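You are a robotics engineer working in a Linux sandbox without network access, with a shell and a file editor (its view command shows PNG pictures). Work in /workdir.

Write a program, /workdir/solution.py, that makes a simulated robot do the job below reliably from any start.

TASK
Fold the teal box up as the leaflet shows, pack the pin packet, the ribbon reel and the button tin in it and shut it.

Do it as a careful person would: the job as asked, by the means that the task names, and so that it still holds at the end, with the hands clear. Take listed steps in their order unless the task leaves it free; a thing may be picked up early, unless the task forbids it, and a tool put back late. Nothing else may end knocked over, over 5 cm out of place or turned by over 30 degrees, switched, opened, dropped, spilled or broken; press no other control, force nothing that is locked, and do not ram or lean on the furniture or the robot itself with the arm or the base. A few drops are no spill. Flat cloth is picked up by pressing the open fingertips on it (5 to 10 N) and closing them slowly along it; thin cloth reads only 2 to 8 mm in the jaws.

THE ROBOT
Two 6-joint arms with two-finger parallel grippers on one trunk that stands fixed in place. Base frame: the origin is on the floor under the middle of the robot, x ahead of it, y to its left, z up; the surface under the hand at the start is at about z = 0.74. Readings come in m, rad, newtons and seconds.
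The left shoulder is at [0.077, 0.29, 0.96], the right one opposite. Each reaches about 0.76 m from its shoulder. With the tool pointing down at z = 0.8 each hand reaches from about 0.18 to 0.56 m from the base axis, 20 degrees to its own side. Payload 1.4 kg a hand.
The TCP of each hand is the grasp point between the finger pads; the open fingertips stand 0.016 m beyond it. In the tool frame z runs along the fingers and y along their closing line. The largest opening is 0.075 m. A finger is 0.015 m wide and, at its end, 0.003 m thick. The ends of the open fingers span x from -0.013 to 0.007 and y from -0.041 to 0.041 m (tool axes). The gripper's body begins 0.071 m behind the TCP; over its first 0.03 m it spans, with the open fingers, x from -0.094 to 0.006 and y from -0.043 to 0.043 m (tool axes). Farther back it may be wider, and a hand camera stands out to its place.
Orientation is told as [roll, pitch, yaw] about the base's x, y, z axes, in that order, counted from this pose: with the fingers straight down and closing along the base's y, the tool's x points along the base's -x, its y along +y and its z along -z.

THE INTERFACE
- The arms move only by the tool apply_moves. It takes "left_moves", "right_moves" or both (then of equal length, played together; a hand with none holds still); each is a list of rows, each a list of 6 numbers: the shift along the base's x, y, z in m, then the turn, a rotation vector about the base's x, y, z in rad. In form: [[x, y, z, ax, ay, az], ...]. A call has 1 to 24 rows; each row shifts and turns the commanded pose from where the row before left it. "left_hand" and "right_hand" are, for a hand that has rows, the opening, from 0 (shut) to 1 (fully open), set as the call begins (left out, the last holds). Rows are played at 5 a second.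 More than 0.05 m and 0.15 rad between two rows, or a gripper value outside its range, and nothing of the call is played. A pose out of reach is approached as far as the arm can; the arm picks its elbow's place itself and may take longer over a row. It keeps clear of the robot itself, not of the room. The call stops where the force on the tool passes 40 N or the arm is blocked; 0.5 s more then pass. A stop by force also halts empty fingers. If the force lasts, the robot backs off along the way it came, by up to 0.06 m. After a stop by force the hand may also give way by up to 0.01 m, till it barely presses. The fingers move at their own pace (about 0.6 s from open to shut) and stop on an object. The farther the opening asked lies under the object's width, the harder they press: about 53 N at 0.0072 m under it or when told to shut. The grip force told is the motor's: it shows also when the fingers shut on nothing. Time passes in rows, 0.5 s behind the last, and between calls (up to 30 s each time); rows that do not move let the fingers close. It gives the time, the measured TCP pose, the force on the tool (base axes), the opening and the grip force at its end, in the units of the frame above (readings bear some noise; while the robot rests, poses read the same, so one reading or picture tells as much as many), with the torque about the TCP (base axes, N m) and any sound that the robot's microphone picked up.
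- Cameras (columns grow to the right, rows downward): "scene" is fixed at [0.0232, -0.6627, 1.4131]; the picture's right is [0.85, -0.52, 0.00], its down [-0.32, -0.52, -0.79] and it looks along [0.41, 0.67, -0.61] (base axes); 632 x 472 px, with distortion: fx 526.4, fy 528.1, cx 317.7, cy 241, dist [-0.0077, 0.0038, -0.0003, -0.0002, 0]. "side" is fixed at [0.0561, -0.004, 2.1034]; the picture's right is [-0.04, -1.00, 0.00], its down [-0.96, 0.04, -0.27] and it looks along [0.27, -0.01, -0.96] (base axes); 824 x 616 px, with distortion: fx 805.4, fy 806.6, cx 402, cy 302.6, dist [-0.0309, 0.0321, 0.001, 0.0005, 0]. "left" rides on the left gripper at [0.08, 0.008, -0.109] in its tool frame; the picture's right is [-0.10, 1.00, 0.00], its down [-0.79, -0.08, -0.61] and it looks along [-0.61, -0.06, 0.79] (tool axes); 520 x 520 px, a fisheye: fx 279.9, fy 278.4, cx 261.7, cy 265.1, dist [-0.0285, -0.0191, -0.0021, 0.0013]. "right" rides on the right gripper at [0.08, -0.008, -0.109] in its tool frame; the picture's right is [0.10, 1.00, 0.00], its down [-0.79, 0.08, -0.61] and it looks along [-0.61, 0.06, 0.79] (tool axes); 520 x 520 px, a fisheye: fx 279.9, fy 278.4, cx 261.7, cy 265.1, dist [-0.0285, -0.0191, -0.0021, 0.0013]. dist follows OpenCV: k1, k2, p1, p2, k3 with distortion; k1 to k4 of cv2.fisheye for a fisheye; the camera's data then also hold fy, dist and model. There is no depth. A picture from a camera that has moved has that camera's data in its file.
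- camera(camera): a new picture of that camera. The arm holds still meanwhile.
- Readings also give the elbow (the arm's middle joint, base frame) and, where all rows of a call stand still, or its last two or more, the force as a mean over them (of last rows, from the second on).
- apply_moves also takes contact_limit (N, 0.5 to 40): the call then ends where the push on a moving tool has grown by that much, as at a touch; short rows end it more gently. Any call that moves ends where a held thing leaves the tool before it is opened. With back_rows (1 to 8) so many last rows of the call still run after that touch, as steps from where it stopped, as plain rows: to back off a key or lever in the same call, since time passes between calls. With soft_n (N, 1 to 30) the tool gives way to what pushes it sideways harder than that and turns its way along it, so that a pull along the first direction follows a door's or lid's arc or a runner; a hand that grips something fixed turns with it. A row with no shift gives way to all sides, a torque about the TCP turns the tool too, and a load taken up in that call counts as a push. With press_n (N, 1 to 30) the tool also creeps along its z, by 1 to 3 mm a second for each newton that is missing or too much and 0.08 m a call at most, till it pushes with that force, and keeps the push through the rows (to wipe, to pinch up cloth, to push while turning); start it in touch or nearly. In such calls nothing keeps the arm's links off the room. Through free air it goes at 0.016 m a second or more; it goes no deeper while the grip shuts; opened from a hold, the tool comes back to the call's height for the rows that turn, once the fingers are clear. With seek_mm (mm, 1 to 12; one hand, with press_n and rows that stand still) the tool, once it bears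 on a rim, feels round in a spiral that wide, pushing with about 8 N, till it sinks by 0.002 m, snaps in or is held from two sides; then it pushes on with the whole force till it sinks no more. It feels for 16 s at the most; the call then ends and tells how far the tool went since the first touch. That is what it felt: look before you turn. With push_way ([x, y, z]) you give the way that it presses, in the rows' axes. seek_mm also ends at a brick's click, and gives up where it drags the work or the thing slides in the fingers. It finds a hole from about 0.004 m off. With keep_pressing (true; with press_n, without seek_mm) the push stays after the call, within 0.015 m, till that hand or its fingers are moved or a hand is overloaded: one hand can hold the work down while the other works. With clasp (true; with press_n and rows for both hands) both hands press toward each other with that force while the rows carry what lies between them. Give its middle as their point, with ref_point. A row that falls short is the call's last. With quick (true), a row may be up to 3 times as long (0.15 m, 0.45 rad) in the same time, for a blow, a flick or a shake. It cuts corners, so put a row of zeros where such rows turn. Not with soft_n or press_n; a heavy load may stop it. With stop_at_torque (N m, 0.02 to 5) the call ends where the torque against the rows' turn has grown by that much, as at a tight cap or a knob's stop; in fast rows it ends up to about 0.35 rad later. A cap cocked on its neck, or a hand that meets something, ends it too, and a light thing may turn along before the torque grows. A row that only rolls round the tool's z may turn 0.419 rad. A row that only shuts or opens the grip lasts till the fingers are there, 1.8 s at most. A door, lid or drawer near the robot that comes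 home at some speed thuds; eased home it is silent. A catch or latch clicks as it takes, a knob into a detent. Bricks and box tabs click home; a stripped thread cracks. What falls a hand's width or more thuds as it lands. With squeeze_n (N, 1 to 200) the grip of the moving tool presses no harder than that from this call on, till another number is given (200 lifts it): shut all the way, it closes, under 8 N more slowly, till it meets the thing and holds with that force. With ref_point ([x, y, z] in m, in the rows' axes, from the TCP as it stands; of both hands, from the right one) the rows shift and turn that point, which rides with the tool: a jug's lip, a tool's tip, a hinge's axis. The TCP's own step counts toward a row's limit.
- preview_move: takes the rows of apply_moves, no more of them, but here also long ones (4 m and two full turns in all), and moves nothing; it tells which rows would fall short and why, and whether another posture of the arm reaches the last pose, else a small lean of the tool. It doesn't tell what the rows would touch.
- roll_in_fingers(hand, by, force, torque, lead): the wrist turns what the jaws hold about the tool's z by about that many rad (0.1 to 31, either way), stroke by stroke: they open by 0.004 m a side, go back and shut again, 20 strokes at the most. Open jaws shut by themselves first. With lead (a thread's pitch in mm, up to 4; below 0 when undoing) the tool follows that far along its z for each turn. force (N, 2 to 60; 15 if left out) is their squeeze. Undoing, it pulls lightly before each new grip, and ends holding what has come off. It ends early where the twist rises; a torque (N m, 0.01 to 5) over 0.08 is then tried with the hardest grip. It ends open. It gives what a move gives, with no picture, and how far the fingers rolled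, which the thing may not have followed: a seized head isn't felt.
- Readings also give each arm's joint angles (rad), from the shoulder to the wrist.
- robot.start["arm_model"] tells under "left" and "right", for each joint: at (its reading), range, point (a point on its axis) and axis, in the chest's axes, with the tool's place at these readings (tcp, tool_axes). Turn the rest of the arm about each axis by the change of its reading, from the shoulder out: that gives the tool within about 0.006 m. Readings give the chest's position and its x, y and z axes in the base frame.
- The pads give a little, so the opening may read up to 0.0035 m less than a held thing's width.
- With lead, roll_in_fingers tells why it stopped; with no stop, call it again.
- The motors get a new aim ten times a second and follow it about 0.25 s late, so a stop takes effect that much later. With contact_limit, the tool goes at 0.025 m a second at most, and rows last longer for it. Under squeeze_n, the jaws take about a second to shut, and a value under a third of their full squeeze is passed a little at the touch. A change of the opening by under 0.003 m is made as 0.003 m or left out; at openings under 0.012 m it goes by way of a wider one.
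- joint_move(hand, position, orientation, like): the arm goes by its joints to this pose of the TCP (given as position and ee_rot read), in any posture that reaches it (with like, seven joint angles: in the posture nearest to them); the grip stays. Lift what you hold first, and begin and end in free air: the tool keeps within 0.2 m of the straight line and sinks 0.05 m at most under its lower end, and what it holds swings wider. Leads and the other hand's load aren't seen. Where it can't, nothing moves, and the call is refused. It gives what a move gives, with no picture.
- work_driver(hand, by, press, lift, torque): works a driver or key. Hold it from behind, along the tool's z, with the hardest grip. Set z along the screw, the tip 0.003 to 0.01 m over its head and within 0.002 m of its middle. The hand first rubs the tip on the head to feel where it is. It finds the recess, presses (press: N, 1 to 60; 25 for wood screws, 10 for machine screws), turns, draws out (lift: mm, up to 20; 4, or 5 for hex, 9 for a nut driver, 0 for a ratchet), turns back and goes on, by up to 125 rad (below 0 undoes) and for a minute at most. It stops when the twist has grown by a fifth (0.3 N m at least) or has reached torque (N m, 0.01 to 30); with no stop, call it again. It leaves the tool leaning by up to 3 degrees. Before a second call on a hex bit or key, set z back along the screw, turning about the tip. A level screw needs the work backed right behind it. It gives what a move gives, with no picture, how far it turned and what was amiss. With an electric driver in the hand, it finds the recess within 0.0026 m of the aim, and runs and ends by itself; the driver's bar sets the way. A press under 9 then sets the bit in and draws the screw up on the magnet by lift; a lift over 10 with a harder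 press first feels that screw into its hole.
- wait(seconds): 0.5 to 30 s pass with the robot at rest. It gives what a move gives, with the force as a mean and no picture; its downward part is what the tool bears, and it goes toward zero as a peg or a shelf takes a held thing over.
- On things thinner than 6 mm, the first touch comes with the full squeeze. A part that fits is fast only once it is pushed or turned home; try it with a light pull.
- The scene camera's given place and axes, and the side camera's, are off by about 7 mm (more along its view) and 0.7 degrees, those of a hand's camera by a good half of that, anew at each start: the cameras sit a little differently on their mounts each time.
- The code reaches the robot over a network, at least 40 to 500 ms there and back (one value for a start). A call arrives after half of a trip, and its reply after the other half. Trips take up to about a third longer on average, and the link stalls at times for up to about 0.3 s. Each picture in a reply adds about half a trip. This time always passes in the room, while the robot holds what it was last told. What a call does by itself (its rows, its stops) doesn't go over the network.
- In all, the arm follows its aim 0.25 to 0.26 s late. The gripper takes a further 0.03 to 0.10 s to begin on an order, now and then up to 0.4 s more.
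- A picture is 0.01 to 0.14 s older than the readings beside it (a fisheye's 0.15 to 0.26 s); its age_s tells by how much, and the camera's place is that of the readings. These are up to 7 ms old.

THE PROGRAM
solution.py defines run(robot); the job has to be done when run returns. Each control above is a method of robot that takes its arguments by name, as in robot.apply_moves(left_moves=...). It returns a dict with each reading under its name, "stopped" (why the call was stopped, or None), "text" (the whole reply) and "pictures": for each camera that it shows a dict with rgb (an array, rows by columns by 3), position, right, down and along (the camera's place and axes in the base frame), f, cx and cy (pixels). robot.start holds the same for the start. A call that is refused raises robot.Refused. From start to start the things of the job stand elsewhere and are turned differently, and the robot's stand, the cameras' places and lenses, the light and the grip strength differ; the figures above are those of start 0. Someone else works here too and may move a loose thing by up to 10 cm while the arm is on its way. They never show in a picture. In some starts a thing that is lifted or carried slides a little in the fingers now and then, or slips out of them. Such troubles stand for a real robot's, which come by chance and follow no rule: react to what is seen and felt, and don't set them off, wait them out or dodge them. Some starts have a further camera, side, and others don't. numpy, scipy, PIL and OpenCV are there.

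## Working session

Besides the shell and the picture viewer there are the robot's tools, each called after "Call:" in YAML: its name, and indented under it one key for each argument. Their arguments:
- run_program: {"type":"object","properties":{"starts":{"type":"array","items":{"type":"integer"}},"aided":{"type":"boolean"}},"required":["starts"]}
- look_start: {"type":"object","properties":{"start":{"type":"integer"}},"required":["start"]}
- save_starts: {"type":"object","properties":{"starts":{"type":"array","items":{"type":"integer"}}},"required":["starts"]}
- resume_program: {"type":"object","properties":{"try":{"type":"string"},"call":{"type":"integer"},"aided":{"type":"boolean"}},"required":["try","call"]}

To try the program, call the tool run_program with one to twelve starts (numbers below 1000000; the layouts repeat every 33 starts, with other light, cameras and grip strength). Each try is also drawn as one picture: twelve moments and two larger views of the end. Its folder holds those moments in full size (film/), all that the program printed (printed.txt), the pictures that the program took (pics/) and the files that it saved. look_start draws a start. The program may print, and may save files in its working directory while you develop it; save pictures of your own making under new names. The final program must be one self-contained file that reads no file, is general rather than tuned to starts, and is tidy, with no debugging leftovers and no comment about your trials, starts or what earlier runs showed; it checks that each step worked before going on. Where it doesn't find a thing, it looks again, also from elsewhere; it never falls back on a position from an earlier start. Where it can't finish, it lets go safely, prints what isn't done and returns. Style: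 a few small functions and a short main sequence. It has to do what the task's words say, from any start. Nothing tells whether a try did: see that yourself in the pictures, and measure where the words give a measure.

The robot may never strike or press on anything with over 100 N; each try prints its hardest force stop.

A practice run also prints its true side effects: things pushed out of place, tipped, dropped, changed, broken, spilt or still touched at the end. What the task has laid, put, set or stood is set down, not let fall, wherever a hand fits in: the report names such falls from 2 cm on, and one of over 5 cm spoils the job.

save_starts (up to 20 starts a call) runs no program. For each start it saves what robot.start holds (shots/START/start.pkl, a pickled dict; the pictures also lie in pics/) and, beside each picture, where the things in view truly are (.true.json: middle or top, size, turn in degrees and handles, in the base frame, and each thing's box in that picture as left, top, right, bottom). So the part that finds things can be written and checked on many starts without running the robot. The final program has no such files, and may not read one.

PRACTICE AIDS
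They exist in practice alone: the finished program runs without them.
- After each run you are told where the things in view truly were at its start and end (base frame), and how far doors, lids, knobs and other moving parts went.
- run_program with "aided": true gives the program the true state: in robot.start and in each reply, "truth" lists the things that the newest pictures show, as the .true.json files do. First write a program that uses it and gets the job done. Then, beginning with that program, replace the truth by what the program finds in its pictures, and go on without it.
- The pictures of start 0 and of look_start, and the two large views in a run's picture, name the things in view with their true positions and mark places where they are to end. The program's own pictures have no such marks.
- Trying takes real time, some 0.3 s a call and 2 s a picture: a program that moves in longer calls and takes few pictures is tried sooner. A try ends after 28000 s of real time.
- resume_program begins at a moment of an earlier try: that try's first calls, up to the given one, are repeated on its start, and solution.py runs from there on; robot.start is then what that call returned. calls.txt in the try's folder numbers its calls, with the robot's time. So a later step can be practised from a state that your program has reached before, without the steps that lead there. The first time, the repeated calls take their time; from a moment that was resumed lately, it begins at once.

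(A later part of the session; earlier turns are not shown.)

```bash
cd /workdir; cat src/g_job.py src/h_fold.py | head -330
```

```text
# ---------------------------------------------------------------- keeping track

BIAS = np.array([0.012, 0.012, 0.012, 0.05, 0.05, 0.05])         # rad that a joint's reading may be off throughout
PLAY = np.array([0.003, 0.005, 0.005, 0.012, 0.012, 0.012])      # and what a posture may add to that
LOOKOUTS = {"left": [(300, 220, 15, 0), (340, 90, 22, 35), (260, 330, 10, -35), (400, 180, 35, 0)],
            "right": [(290, -200, 15, 0), (330, -360, 15, 50), (300, -60, 15, -35), (400, -260, 35, 0)]}
PARKS = {"left": pose([250, 260, 960], DOWN), "right": pose([250, -420, 960], DOWN)}


def leaning(point, toward, lean, at=TIP, twist=0.0):
    """A hand that leans toward a side with its camera under it, and is then twisted about the vertical."""
    toward = unit(toward * (X + Y))
    tool = hand_at(point, -sin(lean) * toward - cos(lean) * Z, np.cross(toward, Z), at)
    return about(np.asarray(point, float), spin(Z, twist)) @ tool


class Job(Rig):
    """The rig with what it has seen: the box, the goods and the errors of its own readings."""

    def __init__(self, robot):
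        super().__init__(robot)
        self.box, self.unsure, self.goods = Box((420, -150, -90)), (), {}
        self.bias, self.doubt = np.zeros(12), np.diag(np.r_[BIAS, BIAS, 30, 30, 10] ** 2)
        self.seen_from, self.picture, self.mount_miss = None, None, dict.fromkeys(HANDS, np.inf)

    def take_in(self, reply):
        super().take_in(reply)
        self.seen_from = None

    def shoot(self, hand):
        """Take a picture; while the fingers are open it also tells how the camera is mounted."""
        arm, self.picture = self.arms[hand], View(self.robot.camera(camera=hand)["pictures"][hand])
        if self.mount_miss[hand] > 0.3 and arm.gap > OPEN - 1:
            mount, miss = find_mount(self.picture, hand)
            if miss < self.mount_miss[hand]:
                arm.mount, self.mount_miss[hand] = mount, miss
        return self.picture

    def look(self, hand, reach=120, turns=40):
        """Look at the box with a hand's camera and tell whether it was made out."""
        arm, view = self.arms[hand], self.shoot(hand)
        own = np.arange(6) + 6 * HANDS.index(hand)
        bias, spread = self.bias[own], np.sqrt(np.diag(self.doubt)[own] + PLAY ** 2)

        def camera_at(error):
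            return arm.forward(arm.joints + error) @ arm.mount

        score, *sight = see_box(self.box, view, camera_at, bias, spread, self.unsure)
        if score < 0.75:
            box = search_box(self.box, view, camera_at(bias), reach, np.arange(-turns, turns + 1, 4))
            box = search_box(box, view, camera_at(bias), 30, np.arange(-6, 7, 2))
            better, *other = see_box(box, view, camera_at, bias, spread, self.unsure)
            if better > max(score + 0.1, 0.55):
                score, sight, self.box = better, other, box
        self.score = score
        if score < 0.5:
            return False
        arm.error = self.absorb(own, *sight)
        self.unsure, self.seen_from = (), hand
        return True

    def absorb(self, own, angles, angle_spreads, stiffness, pull):
        """Weigh a sight against what was known, for a box that lay still, shifted a little or was moved."""
        mean = np.r_[self.bias, self.box.place, np.zeros(6), angles]
        unit_rows = np.eye(len(mean))
        to_state = np.r_[unit_rows[own] + unit_rows[15:21], unit_rows[12:15], unit_rows[21:]]
        stiffness, pull = to_state.T @ stiffness @ to_state, to_state.T @ (pull - stiffness @ to_state @ mean)
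        trials = []
        for shift in (1, 7, 40):
            prior = block_diag(self.doubt + np.diag(np.r_[[0] * 12, shift, shift, shift / 2.5] ** 2),
                               np.diag(np.r_[PLAY, angle_spreads] ** 2))
            gain = unit_rows + stiffness @ prior
            doubt = prior @ np.linalg.inv(gain)
            trials.append((pull @ doubt @ pull - np.linalg.slogdet(gain)[1], doubt))
        doubt = max(trials, key=lambda trial: trial[0])[1]
        mean = mean + doubt @ pull
        self.bias, self.doubt, self.box = mean[:12], doubt[:15, :15], box_of(to_state @ mean)
        self.box.place[2] = (self.box.place[2] + 290) % 360 - 290
        return (to_state @ mean)[:6]

    def lookout(self, hand, index):
        x, y, lean, twist = LOOKOUTS[hand][index]
        point = np.array([x, y, TABLE + 240])
        self.travel(hand, leaning(point, self.arms[hand].base - point, lean, twist=twist), gap=OPEN, squeeze_n=200)

    def find_box(self, hand):
        """Look for the box from high up, from one place after another."""
        for index in range(len(LOOKOUTS[hand])):
            self.lookout(hand, index)
            if self.look(hand, reach=240, turns=180):
                return
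        raise Trouble("the box is not to be seen")

    def see(self, hand):
        if not self.look(hand):
            self.find_box(hand)

    def hover(self, hand, target, **options):
        """Go to a pose over the box and look; if the box is not where it was, the step has to be planned anew."""
        before = self.box.frame()
        if self.seen_from != hand or distance(self.arms[hand].goal(), target) > 30:
            self.travel(hand, target, **options)
            self.see(hand)
        if distance(before, self.box.frame()) > 25 or distance(self.arms[hand].goal(), target) > 45:
            raise Trouble("the box has moved")

    def room(self, hand, stops):
        other = self.arms[HANDS[hand == "left"]]
        return self.arms[hand].room(stops, other.balls(other.joints + other.error) + [0, 0, 0, 12])

    def choose(self, hand, options, route):
        """The first of some options whose route has ample room, else the one with the most."""
        arm = self.arms[hand]

        def merit(index):
            stops = route(*options[index])
            twist = abs(arm.solve(split(stops[0])[0])[0][5] - arm.joints[5])
            return min(self.room(hand, stops), 0.2) - 0.1 * index / len(options) - 0.02 * twist

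        best = options[max(range(len(options)), key=merit)]
        if self.room(hand, route(*best)) < -0.02:
            raise Trouble(f"the {hand} hand has no room for a step")
        return best

    def let_go(self, hand):
        """Stop pushing, open the fingers and draw the hand back and up."""
        arm = self.arms[hand]
        here = arm.where()
        for stops in ([here], [drawn_back(here, 25)], [raised(drawn_back(here, 25), 45)]):
            try:
                self.move(hand, *stops, gap=OPEN, squeeze_n=200, speed=25)
            except Trouble:
                continue

    def park(self, hand):
        if distance(self.arms[hand].goal(), PARKS[hand]) > 30:
            if self.arms[hand].goal()[2, 3] < TABLE + 90:
                self.let_go(hand)
            self.travel(hand, PARKS[hand], gap=OPEN)

    def repeat(self, step, done, tries, hand="right"):
        """Do a step till it is seen to be done, and tell whether it is."""
        for _ in range(tries):
            if done():
                return True
            try:
                step()
            except Trouble as trouble:
                self.note(trouble)
                if self.seen_from != hand:
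                    self.let_go(hand)
            if self.seen_from != hand:
                self.see(hand)
        return done()

    def note(self, trouble):
        print("trying again:", trouble)


# ---------------------------------------------------------------- moving and holding the box

FOLDING, PACKING = (380, -350, -17), (400, -165, -180)     # the box's places for the two halves of the job
TURNING = np.array([435.0, -295.0, 0])                     # where its middle is while it is turned round


def survey(job):
    """Find the box and the goods, and learn the arms' errors on the way."""
    job.lookout("left", 0)
    job.find_box("right")
    job.lookout("right", 1)
    job.look("right")
    job.park("right")
    find_goods(job)
    job.park("left")


def find_goods(job):
    arm, scores = job.arms["left"], dict.fromkeys(SIZES, 0.6)
    for index in range(len(LOOKOUTS["left"])):
        job.lookout("left", index)
        job.look("left")
        for name in SIZES:
            score, place = see_thing(name, job.picture, arm.where() @ arm.mount, np.array([470, 100, TABLE + 16]), 300)
            if score > scores[name]:
                scores[name], job.goods[name] = score, place
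        if index and len(job.goods) == len(SIZES):
            return
    raise Trouble("not all the goods are to be seen")


def clear_of_tray(job, place):
    """A place for the box, swung round the right arm's base till it keeps off the tray."""
    base, goods = job.arms["right"].base, np.array([thing[:2, 3] for thing in job.goods.values()])
    for angle in range(0, -16, -1):
        box = job.box.moved(np.r_[carry(about(base, spin(Z, angle)), np.r_[place[:2], 0])[:2], place[2] + angle])
        if np.linalg.norm(outline_points(box)[:, None, :2] - goods, axis=-1).min() > 110:
            break
    return box


def way_to(box, goal):
    """Boxes along the way to a goal; a wide turn is made where there is room for it."""
    ends = [np.r_[carry(end.frame(), MIDDLE)[:2], end.place[2]] for end in (box, goal)]
    if abs(ends[1][2] - ends[0][2]) > 30:
        spot = np.array([TURNING[0], min(TURNING[1], ends[1][1])])
        ends[1:1] = [np.r_[spot, ends[0][2] + share * (ends[1][2] - ends[0][2])] for share in (0.15, 0.8)]
    marks = [mark for a, b in zip(ends, ends[1:])
             for mark in np.linspace(a, b, 2 + int(np.abs((b - a) / [20, 20, 7]).max()))[1:]]
    return [box] + [centred(box, mark, mark[2]) for mark in marks]


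def wall_grip(box, name, along, flip):
    if name == "front":
        return box.frame() @ hand_at(np.array([along, -73.2, 22]), -Z, Y * flip)
    wall = box.bent({name: np.clip(box.angles[name], 80, 96)}).panels()[name]
    return wall @ hand_at(np.array([along, 22, 0]), -Y, Z * flip)


def drag(job, goal):
    """Take the box by a wall and bring it as far toward a goal as that grip allows."""
    def reachable(*grip):
        tools = []
        for box in way_to(job.box, goal):
            tool = wall_grip(box, *grip)
            if job.room("right", [tool, raised(tool, 50)]) < 0.04:
                break
            tools.append(tool)
        return tools

    walls = [name for name in ("front", *SIDES) if job.box.angles[name] > 38]
    grip = max(((name, along, flip) for along in (0, -25, 25) for name in walls for flip in (1, -1)),
               key=lambda grip: len(reachable(*grip)))
    if len(reachable(*grip)) < 2:
        raise Trouble("the box is out of reach")
    job.hover("right", raised(wall_grip(job.box, *grip), 50), gap=OPEN)
    tools, boxes = reachable(*grip) or [wall_grip(job.box, *grip)], way_to(job.box, goal)
    job.move("right", tools[0], gap=45, speed=12)
    if not 1 < job.grip("right", 0) < 14:
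        raise Trouble("the wall is not between the fingers")
    job.move("right", *[raised(tool, 3) for tool in tools], tools[-1], speed=25, rest=1)
    job.box = boxes[len(tools) - 1]
    job.grip("right", 45)
    job.move("right", raised(tools[-1], 55), gap=OPEN, rest=1, free=True)


def bring(job, place):
    goal = clear_of_tray(job, place)
    if distance(job.box.frame(), goal.frame()) > 22:
        job.park("left")
    if not job.repeat(lambda: drag(job, goal), lambda: distance(job.box.frame(), goal.frame()) < 22, 6):
        raise Trouble("the box could not be brought into reach")


def hold_down(job, spot, gap=OPEN):
    """Press the left hand's two fingertips on a spot, given in the box's frame, and leave them there."""
    arm, corner = job.arms["left"], np.array([6, 0, 16.0])
    goods = np.array([np.r_[thing[:3, 3] - 25 * Z, 45] for thing in job.goods.values()])

    def tool(lean, twist):
        point = carry(job.box.frame(), spot)
        return leaning(point, arm.base - point, lean, corner, twist)

    def step():
        square = (heading(job.box.frame()[:3, 1]) - heading(arm.base - carry(job.box.frame(), spot)) + 90) % 180 - 90
        options = [(lean, np.clip(square, -most, most)) for lean in (45, 41, 37) for most in (50, 40, 30, 20, 10, 0)]
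        option = job.choose("left", [option for option in options if arm.room([tool(*option)], goods) > 0] or options,
                            lambda *option: [tool(*option), raised(tool(*option), 65)])
        job.hover("left", raised(tool(*option), 65), gap=OPEN)
        job.move("left", tool(*option), pushing(tool(*option), -11.5 * Z, corner), gap=gap, speed=12, rest=1)
        if abs(carry(arm.where(), corner)[2] - TABLE - spot[2]) > 9:
            raise Trouble("the left hand has met something")
        job.seen_from = "left"

    job.park("right")
    if not job.repeat(step, lambda: arm.load[2] < -10 and job.seen_from == "left", 4, "left"):
        raise Trouble("the box could not be held down")


# ---------------------------------------------------------------- creasing

ROLL = 31.0


class Clamp:
    """The right hand astride a crease: one finger pins the card inside it, the other one lifts the panel."""

    def __init__(self, box, name, along, flip):
        self.line, self.flip = box.hinge(name) @ pose(along * X), flip
        self.width, self.angle = free_edge(box, name)
        self.edge = self.width * cos(self.angle)
        self.inside = min(46 if name == "rim" else 50, 68 - self.edge)

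    def at(self, gap, roll, height=0.0, down=0.0, outer=0.0, inward=0.0):
        """Roll lifts the outer finger. The hand presses down and inward (N); the outer fingertip takes outer of it."""
        rotation = spin(X, roll) @ np.c_[np.cross(Y * self.flip, -Z), Y * self.flip, -Z]
        pin = TIP - self.flip * (gap + 2.7) / 2 * Y
        tool = self.line @ pose(np.array([0, -self.inside - 1.35, height + CARD / 2]) - rotation @ pin, rotation)
        return pushing(tool, -down * Z - inward * self.line[:3, 1], pin, -self.line[:3, 0] * outer * gap * cos(roll))

    def route(self):
        return [self.at(OPEN, -2, 60), self.at(OPEN, -2), self.at(50, ROLL, down=27)]

    def follow(self, arm):
        """Go on from where the pin finger has got to."""
        pin = carry(inverse(self.line) @ arm.where(), TIP - self.flip * (arm.gap + 2.7) / 2 * Y)
        shift = pin[1] + self.inside + 1.35
        self.line = self.line @ pose(shift * Y)
        return shift


def free_edge(box, name):
    """How far from its crease, and at what angle, the edge lies by which a panel is lifted."""
    panel, point = ("inner", (0, 39.9, 0)) if name == "rim" else (name, (0, OUTLINES[name][:, 1].max(), 0))
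    _, out, up = carry(inverse(box.hinge(name)) @ box.panels()[panel], point)
    return np.hypot(out, up), heading((out, up))


def lifting_way(width, inside, angle, limit):
    """Rows of (panel's angle, roll, gap) in which the outer pad keeps its hold on the rising edge."""
    above_tip, way = max(0, width * sin(angle) - 1), []
    for now in np.arange(angle, limit):
        edge = np.array([inside + width * cos(now) + 1.35 * sin(now), width * sin(now) - 1.35 * cos(now) - 1.35])
        roll = heading(edge) - np.degrees(np.arcsin(min(1, above_tip / np.linalg.norm(edge))))
        if roll > ROLL or now > 86 + roll:
            break
        row = np.array([now, roll, np.sqrt(max(edge @ edge - above_tip ** 2, 1))])
        if len(way) > 1 and np.abs((row - way[-2])[1:] / [4, 2.2]).max() < 1:
            way.pop()
```

```bash
cd /workdir; sed -n 171,400p src/h_fold.py
```

```text
            way.pop()
        way.append(row)
    return way


def clamp_options(name):
    if name == "rim":
        return [(-16 * flip, flip) for flip in (1, -1)]
    middle = {"left wing": 10, "right wing": -10}.get(name, 0)
    return [(middle + shift, flip) for shift in ((0, -20, 20, -40, 40) if name in SIDES else (0, -15, 15))
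            for flip in (1, -1)]


def level(job, clamp):
    """Stand both fingertips down and take from the readings what the arm's error is there."""
    arm, line = job.arms["right"], clamp.line
    for _ in range(3):
        job.move("right", clamp.at(OPEN, -2, down=16, outer=8), speed=12, rest=1)
        tool = inverse(line) @ arm.where()
        tip, skew = carry(tool, TIP), -2.06 - np.degrees(np.arcsin(tool[2, 1] * clamp.flip))
        if abs(skew) > 8 or abs(tip[2]) > 9:
            raise Trouble("the fingertips have not come down as they should")
        arm.error = arm.solve(line @ pose(-tip[2] * Z) @ about(tip, spin(X, skew)) @ tool)[0] - arm.joints
        if abs(skew) < 1.5 and abs(tip[2]) < 3:
            return


def catch_edge(job, clamp):
    """Close the fingers till the outer one has come to rest against the edge of a low panel."""
    arm = job.arms["right"]
    job.move("right", clamp.at(OPEN, -2, down=19, outer=2.5, inward=2), speed=12)
    clamp.follow(arm)
    for attempt in range(5):
        gap = arm.gap
        job.move("right", clamp.at(gap - 3, -2, down=27 if attempt else 19, outer=2.5, inward=6 if attempt else 3),
                 gap=30, squeeze_n=17 if attempt else 11, speed=14)
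        if abs(clamp.follow(arm) + arm.gap - gap) < 2 and attempt:
            break
    if arm.gap < clamp.edge + 8:
        raise Trouble("the outer finger has missed the edge")


def lift_edge(job, clamp, peak):
    """Roll the hand so that the panel rises, and tell the last row of the way."""
    arm = job.arms["right"]
    if clamp.angle < 25:
        level(job, clamp)
        catch_edge(job, clamp)
    else:
        job.move("right", clamp.at(OPEN, -2, down=21, outer=2.5, inward=2), speed=12)
        job.move("right", clamp.at(60, -2, down=24, inward=4), gap=clamp.inside + 4, squeeze_n=14, speed=6, rest=3)
        clamp.follow(arm)
    if clamp.angle < 25 or arm.gap > 58:
        way = lifting_way(clamp.width, arm.gap - clamp.edge, clamp.angle, peak)
        floor = way[-1][2] - 3
    else:
        way = [(90 + roll, roll, arm.gap) for roll in np.linspace(0, ROLL if peak > 90 else 5, 8)]
        floor = clamp.inside * cos(way[-1][1]) - 1
    job.play("right", [clamp.at(gap, roll, down=27, outer=-6 * cos(now) * min(1, (now - clamp.angle) / 25), inward=5)
                       for now, roll, gap in way], floor, rest=1, squeeze_n=17)
    return way[-1]


def press_over(job, clamp, peak, hold):
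    """With the outer fingertip, press a panel that is past upright further over, and keep it there a while."""
    lever = clamp.inside * sin(ROLL) + 1
    tips = [np.array([clamp.inside + lever * cos(now) + 1.35 * sin(now), lever * sin(now) - 1.35 * cos(now) - 1.35])
            for now in np.linspace(90 + ROLL, peak, 4)]
    job.move("right", *[clamp.at(np.linalg.norm(tip), heading(tip), down=26, outer=outer, inward=7)
                        for tip, outer in zip(tips, (3, 7, 9, 9))],
             gap=np.linalg.norm(tips[-1]), squeeze_n=14, speed=8, rest=2)
    job.wait(hold)
    clamp.follow(job.arms["right"])
    job.move("right", clamp.at(job.arms["right"].gap, ROLL, down=14), speed=25)


def stroke(job, name, peak, hold):
    """Bend a panel on as far as one grip of the clamp takes it."""
    arm = job.arms["right"]
    option = job.choose("right", clamp_options(name), lambda *option: Clamp(job.box, name, *option).route())
    job.hover("right", Clamp(job.box, name, *option).route()[0][0], gap=OPEN)
    clamp = Clamp(job.box, name, *option)
    job.unsure = ROLLED if name in ROLLED else [name]
    aside = pose(max(0, clamp.inside + clamp.edge - 59) * clamp.line[:3, 1])
    job.move("right", aside @ clamp.at(OPEN, -2, 55)[0], aside @ clamp.at(OPEN, -2, 12)[0], clamp.at(OPEN, -2, 12),
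             speed=20, gap=OPEN, rest=1, free=True)
    job.settle("right", 3.5)
    job.move("right", clamp.at(OPEN, -2, -1), speed=7)
    reached, roll, _ = lift_edge(job, clamp, peak)
    if peak > 90 + ROLL and clamp.angle > 25 and clamp.inside > 41 and arm.gap < clamp.inside + 8:
        press_over(job, clamp, peak, hold)
        reached = peak
    rest = max(clamp.angle, 0.66 * reached - 12)
    job.box = job.box.bent({"inner": rest - job.box.angles["rim"]} if name == "rim" else {name: rest})
    clamp.follow(arm)
    job.move("right", clamp.at(0.7 * arm.gap + 0.3 * OPEN, 0.9 * roll, down=12), clamp.at(OPEN, 0.6 * roll, down=10),
             clamp.at(OPEN, 5, down=6), clamp.at(OPEN, 5), gap=OPEN, squeeze_n=200, speed=25)
    job.move("right", clamp.at(OPEN, -2, 60), speed=20, rest=1, free=True)


def crease_up(job, name, enough, peak=154, hold=12):
    """Crease a panel, stroke by stroke, till it stands by itself at enough degrees."""
    job.repeat(lambda: stroke(job, name, peak, hold), lambda: job.box.angles[name] >= enough, 7)
    if job.box.angles[name] < enough - 10:
        raise Trouble(f"the {name} does not stay folded")


def fold_sides(job):
    """Raise one side where the blank lies, take the blank by it to the right hand, and raise the other."""
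    def ease(name):
        routes = [Clamp(job.box, name, *option).route() for option in clamp_options(name)]
        return max(10 * min(job.room("right", route), 0.05) + job.arms["right"].bending(*route[-1])[1] for route in routes)

    first, second = sorted(SIDES, key=ease, reverse=True)
    crease_up(job, first, 50)
    bring(job, FOLDING)
    hold_down(job, (10, 276, 3))
    crease_up(job, second, 81)
    crease_up(job, first, 81)


# ---------------------------------------------------------------- ears and front wall

def ear_grip(box, name, angle, flip, lean, twist=0.0):
    """The hand that pinches an ear from above, leaning toward its root, and twists it inward with twist (N mm)."""
    ear = box.bent({PANELS[name][0]: 89, name: angle}).panels()[name]
    down = -np.sign(ear[2, 0]) * X
    tool = ear @ hand_at(3 * down + 42 * Y, cos(lean) * down + sin(lean) * Y, Z * flip)
    return pushing(tool, np.zeros(3), torque=twist * ear[:3, 0])


def bend_ear(job, name):
    def arc(first, last, grip, twist=0.0):
        return [ear_grip(job.box, name, angle, *grip, twist) for angle in np.linspace(first, last, 9)]

    start = max(job.box.angles[name], 14)
    top, *grip = job.choose("right", [(top, flip, lean) for top in (155, 150, 145, 135) for lean in (0, -12, 12)
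                                      for flip in (1, -1)], lambda top, *grip: arc(start, top, grip))
    job.hover("right", raised(ear_grip(job.box, name, start, *grip)[0], 55), gap=OPEN)
    tool, job.unsure = ear_grip(job.box, name, start, *grip)[0], [name]
    job.move("right", raised(tool, 40), tool, speed=12)
    if not 1 < job.grip("right", 0) < 5:
        raise Trouble("the ear is not between the fingers")
    job.move("right", *arc(start, top, grip, 230), speed=25, rest=1)
    job.wait(12 if "front" in name else 5)
    job.move("right", *arc(top, 0.59 * top, grip, 20), speed=25)
    job.box = job.box.bent({name: 0.58 * top})
    job.grip("right", 25)
    job.move("right", raised(job.arms["right"].goal(), 35))
    job.move("right", raised(job.arms["right"].goal(), 22), gap=OPEN, rest=1, free=True)


def fold_ears(job):
    for name, enough in (("right back ear", 76), ("left back ear", 76), ("right front ear", 84), ("left front ear", 84)):
        if not job.repeat(lambda: bend_ear(job, name), lambda: job.box.angles[name] >= enough, 3):
            if job.box.angles[name] < enough - 10:
                raise Trouble(f"the {name} does not stay folded")


def astride(box, flip, tip, lean, gap, inward=0.0, down=0.0):
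    """A hand astride the front wall, with its inner fingertip at a point of the box and leaning out to the front."""
    rotation, frame = spin(X, lean), box.frame()
    tool = frame @ hand_at(np.asarray(tip, float), rotation @ -Z, rotation @ Y * flip, TIP + flip * gap / 2 * Y)
    return pushing(tool, inward * frame[:3, 1] - down * Z), gap


def curl_of(box):
    return box.angles["rim"] + box.angles["inner"]


def rolling_way(box, flip):
    """The inner fingertip pushes the inner wall up, the outer one takes over the front wall, and both fold them."""
    def points(front, curl, height):
        rim = np.interp(curl, [first, 180], [box.angles["rim"], 85])
        frames = Box(np.zeros(3), box.angles).bent({"front": front, "rim": rim, "inner": curl - rim}).panels()
        return [carry(frames[name], (0, up, -CARD / 2)) - TABLE * Z
                for name, up in (("inner", 28), ("front", height), ("inner", 43))]

    def stop(front, curl, height, inward, down, off=0.0):
        inner, outer, edge = points(front, curl, height)
        span, upright = heading((inner - outer)[1:]), front + curl - 95
        lean = min(span, np.clip(upright, 0, 50))
        inner[1] = min(inner[1] - np.interp(upright, [20, 60], [3, 0]), edge[1] - 5) - off
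        return astride(box, flip, inner, lean, off + min(np.linalg.norm(inner - outer), 39), inward, down)

    front, first = box.angles["front"], curl_of(box)
    held = max(first + 20, 82)
    taken = max(158 - held, front + 6)
    way = [stop(front, first, 36, 0, 0, off=9)]
    way += [stop(front + (taken - front) * share ** 1.5, first + (held - first) * min(1, 1.6 * share), 36,
                 1 + 3.5 * share, 2 * share) for share in np.linspace(0, 1, 2 + int(taken - front) // 13)[1:]]
    way += [stop((taken + 92) / 2, (held + max(first, 70)) / 2, 36, 5.5, 2), stop(92, max(first, 70), 36, 7, 2.5)]
    return way + [stop(92, *row) for row in [(90, 36, 6, 6), (110, 32, 5, 8), (130, 27, 4, 9), (150, 23, 3, 9)]
                  if row[0] > first + 5]


def roll_front(job):
    """Roll the front wall over the ears, then pinch both walls and wipe down, so that the tabs click home."""
    flip, = job.choose("right", [(1,), (-1,)], lambda flip: [stop for stop, _ in rolling_way(job.box, flip)])
    job.hover("right", raised(rolling_way(job.box, flip)[0][0][0], 50), gap=OPEN, over=80)
    ((start, _), gap), *way = rolling_way(job.box, flip)
    job.unsure = ROLLED
    job.move("right", raised(start, 50), raised(start, 22), gap=gap, rest=1, free=True)
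    job.settle("right")
    job.move("right", start, speed=10)
    job.box = job.box.bent({"front": 50, "rim": 38, "inner": 55})
    job.insist("right", way)
    job.move("right", astride(job.box, flip, (0, -68, 20), 0, 10, 2, 9)[0], gap=0, squeeze_n=25, speed=4, rest=3)
    job.move("right", astride(job.box, flip, (0, -68, 14), 0, 10, 1, 22)[0], speed=8, rest=1)
    if job.arms["right"].gap < 12:
        job.box = job.box.bent({"front": 89, "rim": 82, "inner": 98})
    job.move("right", astride(job.box, flip, (0, -58, 20), 0, 30)[0], gap=30, squeeze_n=200, speed=25)
    job.move("right", astride(job.box, flip, (0, -40, 22), 0, OPEN)[0], gap=OPEN)
    job.move("right", astride(job.box, flip, (0, -40, 95), 0, OPEN)[0], rest=1, free=True)


def fold_front(job):
    """Crease the top of the front wall till a finger can push it from outside, and roll it in."""
    def step():
        if job.box.angles["front"] + curl_of(job.box) < 52:
            stroke(job, "rim", 170, 3)
        else:
            roll_front(job)

    if not job.repeat(step, lambda: job.box.angles["front"] > 80 and curl_of(job.box) > 160, 12):
        raise Trouble("the front wall's tabs do not catch")
```

```bash
cd /workdir; cat src/i_lid.py; cat dev/harness.py dev/t6.py dev/t10.py dev/ls.sh dev/lg.sh dev/ov.py
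```

```text
# ---------------------------------------------------------------- back wall and lid

WINGS, RAISED = ("left wing", "right wing"), ("back", "lid", "flap")


def wing_grip(box, back, push=0.0):
    """The hand that pinches the left wing, with the back wall at an angle."""
    frames, axes = box.bent({"back": back, "lid": 0, "left wing": 90}).panels(), box.frame()[:3, :3]
    _, along, normal = frames["lid"][:3, :3].T
    tool = hand_at(carry(frames["left wing"], 14 * Y) + 8.5 * along, axes @ spin(X, 0.4 * back - 8) @ -Z, -axes[:, 0])
    return pushing(tool, push * (normal - along))


def lift_by_wing(job):
    """Lift the lid off the table by a wing, till the back wall keeps it high enough for a finger to get under it."""
    start = job.box.angles["back"]
    job.hover("right", raised(wing_grip(job.box, start)[0], 65), gap=OPEN)
    job.unsure = ["back", "lid", "left wing"]
    job.move("right", wing_grip(job.box, start), gap=45, speed=12)
    if not 1 < job.grip("right", 0, 12, rest=4) < 6:
        raise Trouble("the wing is not between the fingers")
    job.move("right", *[wing_grip(job.box, back, 3) for back in np.linspace(start, 57, 7)[1:]])
    job.wait(5)
    job.move("right", *[wing_grip(job.box, back) for back in (55, 45, 36, 28)], speed=20)
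    job.box = job.box.bent({"back": 23})
    job.grip("right", 35)
    job.move("right", drawn_back(job.arms["right"].goal(), 60))
    job.move("right", raised(job.arms["right"].goal(), 20), gap=OPEN, rest=1, free=True)


def corner(box, back, lid, roll, gap=OPEN, reach=100.0, off=0.0, tilt=21.0, push=0.0, along=0.0):
    """The hand astride the lid's end: the rear fingertip is on the lid, and roll swings the other round the flap.

    It pushes (N) against the lid's face, and along the lid toward its crease.
    """
    frame = box.bent({"back": back, "lid": lid}).panels()["lid"]
    rotation, rear = spin(X, roll) @ spin(Y, -tilt), TIP - gap / 2 * Y
    tool = frame @ hand_at(np.array([0, reach, -CARD / 2 - off]), rotation @ Z, rotation @ Y, rear)
    return pushing(tool, push * frame[:3, 2] - along * frame[:3, 1], rear)


def raising_way(box):
    """From beyond the lid's end, round it and on till the back wall stands upright."""
    back, lid = box.angles["back"], box.angles["lid"]
    roll = np.clip(128 - back - lid, 32, 104)
    entry = corner(box, back, lid, roll, reach=112, off=18, tilt=24)[0]
    marks = [mark for mark in [(45, 4, 85, OPEN, 108), (65, 5, 68, OPEN, 104), (90, 6, 42, OPEN, 102)] if mark[2] < roll - 6]
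    return ([drawn_back(entry, 55), entry] + [corner(box, *mark, push=1.5) for mark in marks]
            + [corner(box, 91, max(14, lid), 30, push=2, along=1.5)])


def raise_lid(job):
    """Get astride the lid's end and bring the back wall up against the ears."""
    job.hover("right", raised(raising_way(job.box)[0], 45), gap=OPEN, over=130)
    way, job.unsure = raising_way(job.box), RAISED
    job.move("right", way[0], rest=1, free=True)
    job.move("right", *way[1:], speed=12, rest=1)


def set_back_wall(job):
    raise_lid(job)
    job.wait(6)
    job.box = job.box.bent({"back": 48, "lid": 2})
    job.move("right", *raising_way(job.box)[-2::-1], speed=20, rest=1)


def fold_lid(job):
    bring(job, PACKING)
    hold_down(job, (0, -10, 3))
    for name in WINGS:
        crease_up(job, name, 87, peak=164, hold=8)
    crease_up(job, "flap", 55, peak=120)
    for step, enough in ((lift_by_wing, 17), (set_back_wall, 36)):
        if not job.repeat(lambda: step(job), lambda: job.box.angles["back"] > enough, 3):
            raise Trouble("the back wall does not come up")


def tuck_in(job):
    """Pinch the flap in against the lid, bring both down, and let the flap slide home behind the front wall."""
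    raise_lid(job)
    lid = max(14, job.box.angles["lid"])
    job.box = job.box.bent({"back": 91, "lid": lid})
    job.look("right")
    job.unsure = RAISED
    for roll, gap, push, along in ((30, 56, 2, 2), (32, 48, 2, 6), (36, 41, 3, 9), (36, 36, 4.5, 9)):
        job.move("right", corner(job.box, 91, lid, roll, max(gap, 39), push=push, along=along), gap=gap, speed=10)
    job.move("right", corner(job.box, 91, lid, 36, 39, push=4.5, along=4))
    job.box = job.box.bent({"flap": 128})
    job.look("right")
    job.unsure = RAISED
    job.park("left")
    shares = [(angle, (82 - angle) / 68) for angle in (28, 42, 54, 65, 74, 82) if angle > lid]
    job.move("right", *[corner(job.box, 90, angle, 36, 39, tilt=21 * share, push=4.5, along=4 * share)
                        for angle, share in shares], speed=14, rest=1)
    for angle, roll, gap, push in ((82, 30, 47, 5), (84, 14, 57, 6), (87, 0, 60, 7)):
        job.move("right", corner(job.box, 90, angle, roll, gap, tilt=0, push=push), gap=gap)
    home = [corner(job.box, 90, 90, -6, 60, tilt=0, push=push) for push in (8, 18, 0)]
    job.move("right", *home[:2], speed=8, rest=3)
    job.box = job.box.bent({"back": 88, "lid": 92, "flap": 87})
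    job.move("right", home[2], raised(home[2][0], 130), gap=OPEN, speed=20, rest=1)


def shut(job):
    def step():
        hold_down(job, (3, -22, CARD + TALL))
        tuck_in(job)

    if not job.repeat(step, lambda: job.box.angles["back"] + job.box.angles["lid"] > 172, 1):
        raise Trouble("the lid does not stay shut")
    job.park("right")


# ---------------------------------------------------------------- packing

SLOTS = {PACKET: (36, 8), REEL: (-32, 38), TIN: (-30, -29)}
PAD = np.array([-2, 0, 8.0])      # the point of the tool that goes to the middle of a thing


def in_box(job, point):
    x, y, _ = carry(inverse(job.box.frame()), point)
    return abs(x) < 80 and abs(y) < 72


def is_packed(job, name):
    """Whether a thing lies in the box, clear of where the wings and the flap come down."""
    x, y, _ = (local := inverse(job.box.frame()) @ job.goods[name])[:3, 3]
    half = np.abs(local[:2, :2]) @ SIZES[name] / 2 if name == PACKET else np.array(SIZES[name]) / 2
    return abs(x) + half[0] < 71 and -64 < y - half[1] and y + half[1] < 76


def spot_thing(job, hand, name, reach):
    """Find a thing anew in the last picture, near where it was."""
    arm, middle = job.arms[hand], job.goods[name][:3, 3].copy()
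    for _ in range(2):
        inside = in_box(job, middle)
        middle[2] = TABLE + TALL / 2 + (CARD if inside else TRAY)
        score, place = see_thing(name, job.picture, arm.where() @ arm.mount, middle, reach)
        middle, reach = place[:3, 3].copy(), 16
        if inside == in_box(job, middle):
            break
    if score > 0.5:
        job.goods[name] = place
    return score > 0.5


def search_thing(job, name):
    """Look for a thing from high up, with one hand after the other."""
    for hand, index in [(hand, index) for hand in HANDS for index in (1, 0, 3, 2)]:
        job.park(HANDS[hand == "left"])
        job.lookout(hand, index)
        job.look(hand)
        if spot_thing(job, hand, name, 330):
            return
    raise Trouble(f"the {name} is not to be seen")


def taking_grip(job, name, lean, toward):
    """The hand round a thing, leaning toward a heading or, at the packet, toward the nearer of its ends."""
    if name == PACKET:
        toward += (heading(job.goods[name][:3, 0]) - toward + 90) % 180 - 90
    return leaning(job.goods[name][:3, 3] + 2 * Z, spin(Z, toward) @ X, lean, PAD)


def setting_grip(job, name, lean, toward):
    slot = carry(job.box.frame(), np.r_[SLOTS[name], CARD + TALL / 2 + 2])
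    return leaning(slot, spin(Z, toward + job.box.place[2]) @ X, lean, PAD)


def plan_carry(job, name):
    """The hand that has the most room both at a thing and at its slot, and how it leans at each."""
    others = [np.r_[place[:3, 3], 12] for other, place in job.goods.items() if other != name]
    obstacles = np.r_[others, np.pad(outline_points(job.box), ((0, 0), (0, 1)))]

    def ease(arm, grip):
        balls = arm.balls(arm.solve(grip)[0])
        clear = min(clearance(balls, obstacles), (balls[:, 2] - balls[:, 3]).min() - TABLE + 6)
        room = arm.room([grip, raised(grip, 70)], np.zeros((1, 4)))
        return min(room if room > 0 else 10 * room, (clear + 4) / 60, 0.16)

    plans, leans = [], (0, 7, 14, 21, 28, 35, 42, 47, 51, 53)
    for hand, arm in job.arms.items():
        ways = heading(arm.base - job.goods[name][:3, 3]) + np.array([0, -25, 25, -50, 50, -80, 80, 180])
        if name != PACKET and in_box(job, job.goods[name][:3, 3]):
            ways = job.box.place[2] + np.array([-90, 90])
        takes = {(lean, way): ease(arm, taking_grip(job, name, lean, way)) for lean in leans for way in ways}
        puts = {(lean, way): ease(arm, setting_grip(job, name, lean, way))
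                for lean in leans for way in ((-90, 90) if name == PACKET else (-90, -70, -110, 90))}
        plans += [(min(takes[take], puts[put]) - 0.001 * take[0] - 0.005 * abs(take[0] - put[0])
                   - 0.0006 * abs(abs(put[1]) - 90), hand, take, put)
                  for take in takes for put in puts if abs(take[0] - put[0]) < 25]
    merit, *plan = max(plans)
    if merit < -0.25:
        raise Trouble(f"the {name} is out of reach")
    return plan


def pick_up(job, name, hand, take):
    """Take a thing where it is seen from just above."""
    arm, width, before = job.arms[hand], SIZES[name][1], job.goods[name]
    job.park(HANDS[hand == "left"])
    arm.error = job.bias.reshape(2, 6)[HANDS.index(hand)].copy()
    job.travel(hand, raised(taking_grip(job, name, *take), 85), over=100, gap=OPEN)
    job.shoot(hand)
    if not spot_thing(job, hand, name, 130):
        search_thing(job, name)
    if np.linalg.norm((job.goods[name] - before)[:2, 3]) > 25:
        raise Trouble(f"the {name} has moved")
    grip = taking_grip(job, name, *take)
    job.move(hand, raised(grip, 50), raised(grip, 26), gap=width + (14 if in_box(job, grip[:3, 3]) else 22), rest=1, free=True)
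    job.settle(hand)
    job.move(hand, grip, speed=8, rest=1)
    if (arm.where() - grip)[2, 3] > 10 or not width - 5 < job.grip(hand, 0, 20, rest=4) < width + 4:
        job.move(hand, raised(grip, 60), gap=width + 14, squeeze_n=200)
        raise Trouble(f"the {name} is not between the fingers")


def put_in(job, name):
    """Carry a thing low over the wall, set it down in its slot and see where it lies."""
    hand, take, put = plan_carry(job, name)
    arm, (length, width) = job.arms[hand], SIZES[name]
    droop = length / 2 * sin(abs(take[0] - put[0]))
    pick_up(job, name, hand, take)
    try:
        job.move(hand, raised(arm.goal(), 54 + droop), speed=12)
        job.travel(hand, raised(setting_grip(job, name, *put), 57 + droop))
        job.look(hand)
        slot = setting_grip(job, name, *put)
        job.move(hand, raised(slot, 55 + droop), rest=1, free=True)
        job.move(hand, raised(slot, 8 + droop), slot, pushing(raised(slot, -2), -(3 + droop / 4) * Z), speed=8, rest=1)
    finally:
        job.goods[name] = pose(carry(arm.where(), PAD), spin(Z, heading(arm.where()[:3, 1]) + 90))
        job.grip(hand, width + 7)
        job.move(hand, raised(arm.where(), 6), raised(arm.where(), 75), speed=15)
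        job.move(hand, raised(arm.goal(), 50), gap=OPEN, rest=1, free=True)
        job.look(hand)
        if not spot_thing(job, hand, name, 150):
            search_thing(job, name)


def pack(job):
    job.let_go("left")
    for name in list(SLOTS) * 2:
        for _ in range(5):
            if not is_packed(job, name):
                try:
                    put_in(job, name)
                except Trouble as trouble:
                    job.note(trouble)
        if not is_packed(job, name):
            raise Trouble(f"the {name} could not be packed")
from lib import *
import lib,time,traceback
T0=[0]
def log(*a):
    with open('log.txt','a') as f: print(*a,file=f)
def tr(job):
    pl,a,_=truth(job.reply);return f'{pl[:3] if pl is not None else "-"} {fmt(a)}'
class Spy2(Spy):
    def __getattr__(s,k):
        f=getattr(s.r,k)
        def g(**a):
            out=f(**a);s.n+=1;s.last=out
            for l in out['text'].split('\n'):
                if k!='camera' and not re.match(r'(t|left_[\w ]+|right_[\w ]+|chest \w+|truth|taken): ',l) and 'joints allow' not in l:
                    key=re.sub(r'[-\d.]+','',l)
                    if key not in s.seen or 'heard' in l or 'short' in l: log(f'[{s.n}]',l[:200])
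                    s.seen.add(key)
            return out
        return g
_look,_play=Job.look,Rig.play
def look_(job,hand,*a,**k):
    before=(job.box,list(job.unsure),job.bias.copy(),job.doubt.copy());ok=_look(job,hand,*a,**k);arm=job.arms[hand];pl,an,_=truth(job.robot.last)
    d='-' if pl is None else (job.box.place-pl[:3]+180)%360-180
    bad=' '.join(f'{SH[n]}{job.box.angles[n]:.0f}/{an[n]:.0f}' for n in an if abs(an[n]-job.box.angles[n])>3.5)
    log(f'L{job.robot.n} t{job.reply["t"]:.0f} {hand[0]} s{job.score:.2f} {job.box.place.round()} d{d} {fmt(job.box.angles)}',('| '+bad) if bad else '')
    pickle.dump((hand,before,arm.joints,arm.mount,arm.error,job.box,pl,an),open(f'look{job.robot.n}.pkl','wb'))
    stage(job,f'job{job.robot.n}',False)
    return ok
def play_(job,hand,path,*a,**k):
    try: _play(job,hand,path,*a,**k)
    finally:
        arm=job.arms[hand];B=inverse(job.box.frame());fr=sys._getframe(1)
        while fr.f_code.co_name in('move','grip','play_'): fr=fr.f_back
        if fr.f_code.co_name not in('travel','settle'): log(f'  m{job.robot.n} {fr.f_code.co_name} {hand[0]} tip{carry(B@arm.where(),TIP).round()} off{(carry(B@arm.where(),TIP)-carry(B@arm.goal(),TIP)).round()} g{arm.gap:.0f} f{(B[:3,:3]@arm.force).round()} {tr(job)}')
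import sys
Job.look=look_;Rig.play=play_;Job.note=lambda job,t:log('  TROUBLE',t)
def stage(job,tag,say=True):
    pickle.dump(({a:b for a,b in job.__dict__.items() if a not in('robot','reply','picture')},job.robot.n),open(f'{tag}.pkl','wb'))
    if say: log(f'mark {tag}: call {job.robot.n} t{job.reply["t"]:.0f}')
def begin(robot,run=None,tag=None,s='*'):
    job=Job(Spy2(robot))
    if run:
        d,job.robot.n=pickle.load(open(sorted(glob.glob(f'/workdir/runs/{run:03d}_start{s}/{tag}.pkl'))[0],'rb'));job.__dict__.update(d);job.seen_from=None;job.unsure=d.get('unsure',())
    lib.RIGS.append(job);return job
def patch(job,run,s,n):
    "state at an old run's look, from the stage before it"
    hand,before,q,mount,err,box,pl,an=pickle.load(open(f'/workdir/runs/{run:03d}_start{s}/look{n}.pkl','rb'))
    job.box,job.bias,job.doubt=box,before[2],before[3];arm=job.arms[hand];arm.error=err;job.take_in(job.robot.start);arm.begin_at(arm.joints);job.robot.n=n;job.realign(hand);job.unsure=ROLLED;job.see(hand);return job
def go(job,*steps):
    try:
        for f in steps: f(job);stage(job,f.__name__)
    except Exception as e:
        log('FAILED',traceback.format_exc() if not isinstance(e,Trouble) else e);print('FAILED',repr(e))
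    print(f't{job.reply["t"]:.0f}',fmt(job.box.angles))
"replay looks with the present code: t6.py RUN START n n n"
import sys
from ov import *
import time
for n in sys.argv[3:]:
    (hand,before,q,mount,err,box,pl,an),v=pic(d,n);a=Arm(hand,start(int(sys.argv[2])%33));b0,un,bias,doubt=before
    if un and isinstance(un[0],dict): un=list(un[0]) if 'front' not in un[0] and 'rim' not in un[0] else ROLLED
    own=np.arange(6)+6*HANDS.index(hand);t=time.time()
    sc,ang,_,_,_=see_box(b0,v,lambda e:a.forward(q+e)@mount,bias[own],np.sqrt(np.diag(doubt)[own]+PLAY**2),un)
    print(n,f'{sc:.2f} {time.time()-t:.1f}s',fmt(dict(zip(HINGES,ang))),'|',fmt(an))
import sys
from ov import *
ims=[]
for n in sys.argv[3:]:
    (hand,before,q,mount,err,box,pl,an),v=pic(d,n);a=Arm(hand,start(int(sys.argv[2])%33));cam=a.forward(q+err)@mount;b0=before[0]
    print(n,'prior',fmt({k:b0.angles[k] for k in ROLLED}))
    for tag,b in (('true',box.bent({k:an[k] for k in ROLLED})),('found',review_folds(box.bent({k:b0.angles[k] for k in ROLLED}),v,cam,ROLLED))):
        c=agreement(b,v,cam);print(tag,fmt({k:b.angles[k] for k in ROLLED}),coverage(b,v,cam)/15,c[:,1:4].tolist())
        ims.append(overlay(b,v,cam,2)[160:760,360:760])
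cv2.imwrite('/workdir/view/o.png',np.hstack(ims))
#!/bin/bash
# ls.sh RUN START [from look no.]: one-line story of a run
grep -a '^L\|TROUB\|^mark\|FAILED\|heard' /workdir/runs/$1_start$2/log.txt | python3 -c "
import sys,re
last={};out=[];frm=int(sys.argv[1])
for l in sys.stdin:
    m=re.match(r'L(\d+) t\d+ (.) s([\d.]+) \[(.*?)\] d(\[.*?\]|-)([^|]*)(\|.*)?',l)
    if m:
        a=dict(re.findall(r'([A-Za-z]+)(-?\d+)',m[6]));ch=' '.join(k+v for k,v in a.items() if abs(int(v)-int(last.get(k,0)))>2);last=a;n=int(m[1])
        pl=[float(v) for v in m[4].split()];mv='' if 'pl0' in dir() and max(abs(x-y) for x,y in zip(pl,pl0))<14 else '@%d,%d,%d'%tuple(pl)
        if mv: pl0=pl
        if n>=frm: out.append(f\"{n}{m[2] if m[2]=='l' else ''}{' s'+m[3] if float(m[3])<.75 else ''}{mv} {ch} {(m[7] or '').strip()}\".strip())
    elif 'n' not in dir() or n>=frm: out.append('<'+l.strip().replace('TROUBLE ','').replace('a move was cut short: ','')[:(400 if 'FAILED' in l else 46)]+'>')
print('; '.join(out))
" ${3:-0}
#!/bin/bash
# lg.sh RUN START [grep pattern]
cut -c1-${W:-190} /workdir/runs/$1_start$2/log.txt | grep -a "${3:-.}" | sed 's/\. /  /g; s/\.\]/]/g; s/\[ */[/g; s/  */ /g; s/ \]/]/g'
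"ov.py RUN START n n n... : overlays of looks"
from lib import *
import sys
d=f'/workdir/runs/{int(sys.argv[1]):03d}_start{sys.argv[2]}/';ims=[]
def pic(d,n):
    L=pickle.load(open(d+f'look{n}.pkl','rb'));hand=L[0]
    fs=sorted(glob.glob(d+'look*.pkl'),key=lambda f:int(re.findall(r'look(\d+)',f)[0]));ps=sorted([p for p in glob.glob(d+'pics/*.png') if not p.split('/')[-1].startswith('000') and ('left' in p or 'right' in p)],key=lambda p:int(p.split('/')[-1].split('_')[0]))
    return L,View(load(ps[fs.index(d+f'look{n}.pkl')]))
if __name__=='__main__':
    for n in sys.argv[3:]:
        (hand,before,q,mount,err,box,pl,an),v=pic(d,n);a=Arm(hand,start(int(sys.argv[2])%33))
        K=int(os.environ.get('K',2));im=overlay(box,v,a.forward(q+err)@mount,K)[:400*K];cv2.putText(im,n,(5,25),0,.8,(255,255,255),2);ims.append(im)
    while len(ims)%2 and len(ims)>1: ims.append(0*ims[0])
    cv2.imwrite('/workdir/view/o.png',np.vstack([np.hstack(ims[i:i+2]) for i in range(0,len(ims),2)]))
```

```bash
cd /workdir; cat dev/lib.py; nproc; ls runs/*/look*.pkl | cut -d/ -f2 | uniq -c
```

```text
import glob,os
exec(compile(''.join(open(f).read() for f in sorted(glob.glob('/workdir/src/[a-x]_*.py'))),'lib','exec'))
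import json,pickle
np.set_printoptions(precision=1,suppress=True,linewidth=220)
POSE={s:np.array([1000*p[0],1000*p[1],np.degrees(p[2])]) for s,p in pickle.load(open('/workdir/dev/pose.pkl','rb')).items()}
def load(f):
    c=json.load(open(f.replace('.png','.json')));c['rgb']=cv2.imread(f)[...,::-1];return c
def start(s): return pickle.load(open(f'/workdir/shots/{s}/start.pkl','rb'))
def overlay(box,view,camera,k=2):
    im=cv2.resize(view.rgb[...,::-1],None,fx=k,fy=k,interpolation=cv2.INTER_CUBIC)
    _,_,px,n=box_edges(box,view,camera);cl=teal_ends(view,px,n,1.5)[1]
    for p,c in zip(px,cl): cv2.circle(im,tuple(int(round((v+.5)*k-.5)) for v in p),1,(0,0,255) if c else (0,255,255),-1)
    return im
NAMES={'inner wall':'inner','wall top':'rim','front wall':'front','back wall':'back','left lid wing':'left wing','right lid wing':'right wing','lid flap':'flap'}
def truth(reply):
    T=reply.get('truth') or []
    T=T['things'] if isinstance(T,dict) else T
    a={};pl=None;oth={}
    for t in T:
        n=t['name']
        if n=='teal box': pl=np.array([1000*t['centre'][0],1000*t['centre'][1],t['yaw'],1000*t['centre'][2],t['tilt']])
        elif 'now' in t: n=n[9:];a[NAMES.get(n,n)]=t['now'];oth[NAMES.get(n,n)]=t
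        else: oth[n]=t
    return pl,a,oth
SH={'front':'F','rim':'Rim','inner':'In','back':'B','lid':'Lid','flap':'Fl','left side':'LS','right side':'RS','left front ear':'LF','right front ear':'RF','left back ear':'LB','right back ear':'RB','left wing':'LW','right wing':'RW'}
def fmt(a): return ' '.join(f'{SH[n]}{a[n]:.0f}' for n in HINGES if n in a and abs(a[n])>1.5)
def tell(rig,tag,h=None,F=None):
    pl,a,_=truth(rig.reply);s=f'{tag}: t{rig.reply["t"]:.0f} {pl} {fmt(a)}'
    if h:
        arm=rig.arms[h];F=np.eye(4) if F is None else F
        s+=f' | tip {carry(inverse(F)@arm.where(),[0,0,16])} f {F[:3,:3].T@arm.force} gap {arm.gap:.1f}'
    print(s)
def hand(F,point,z,y,at=(0,0,16)):
    z=unit(z);y=unit(np.asarray(y,float)-z*(z@y));R=np.c_[np.cross(y,z),y,z]
    return F@pose(np.asarray(point,float)-R@at,R)
def calib(rig,h,box,hinges={}):
    arm=rig.arms[h];v=View(rig.picture(h));q=arm.joints+arm.error
    b,x,n,d=fit_box(box,v,lambda x:arm.forward(q+x)@arm.mount,[0.04]*6 if not arm.error.any() else [0.008]*6,[0.01]*3,hinges)
    w=arm.where();arm.error=arm.error+x;print('calib',h,n,1000*arm.error,carry(arm.where(),[0,0,16])-carry(w,[0,0,16]))
    return b
def save(rig,name='state.pkl',**k):
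    pickle.dump((rig.arms,k),open(name,'wb'))
def tbox(rig,box,guess={},place=None):
    pl,a,_=truth(rig.reply);return Box(pl[:3] if pl is not None else box.place if place is None else place,{**box.angles,**guess,**a})
RIGS=[]
def look(rig,h): rig.picture(h)
def best(arm,f):
    "flip with the easier wrist"
    c=[]
    for sg in (1,-1):
        q,m=arm.solve(f(sg),np.r_[arm.joints[:3],0,0,0] if 0 else arm.joints);c.append((m>1,abs(q[5]),sg))
    return min(c)[2]
def pinch(P,p,psi,sg):
    a=np.array([np.sin(np.radians(psi)),np.cos(np.radians(psi)),0])
    return hand(P,[p[0],p[1],0],-a,Z*sg)
import re
class Spy:
    "numbers the calls, prints odd replies"
    def __init__(s,robot,n=0): s.r=robot;s.n=n;s.start=robot.start;s.Refused=robot.Refused;s.seen=set()
    def __getattr__(s,k):
        f=getattr(s.r,k)
        def g(**a):
            out=f(**a);s.n+=1;s.last=out
            for l in out['text'].split('\n'):
                if not re.match(r'(t|left_[\w ]+|right_[\w ]+|chest \w+|truth|taken): ',l) and k!='camera':
                    key=re.sub(r'[-\d.]+','',l)
                    if 'joints allow' in l: continue
                    if key not in s.seen or 'short' in l or 'measured' in l: print(f'[{s.n}]',l[:330])
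                    s.seen.add(key)
            return out
        return g
def mark(rig,tag,**k):
    n=rig.robot.n;d={a:b for a,b in rig.__dict__.items() if a not in('robot','reply')}
    pickle.dump((d,k,n),open(f'{tag}.pkl','wb'));print(f'mark {tag}: call {n}')
def again(robot,run,tag):
    d,k,n=pickle.load(open(sorted(glob.glob(f'/workdir/runs/{run:03d}_*/{tag}.pkl'))[0],'rb'))
    rig=Rig.__new__(Rig);rig.__dict__.update(d);rig.robot=Spy(robot,n);RIGS.append(rig);return rig,k

def zof(rig,n):
    t=truth(rig.reply)[2].get(n);return None if t is None else round(1000*t['centre'][2]-741.5,1)
2
     15 069_start0
     24 070_start0
     15 070_start17
     15 070_start26
     36 071_start0
     35 071_start17
     34 071_start26
     38 072_start26
     23 072_start9
     12 073_start12
     40 073_start20
      6 073_start25
     56 073_start26
     20 073_start3
```

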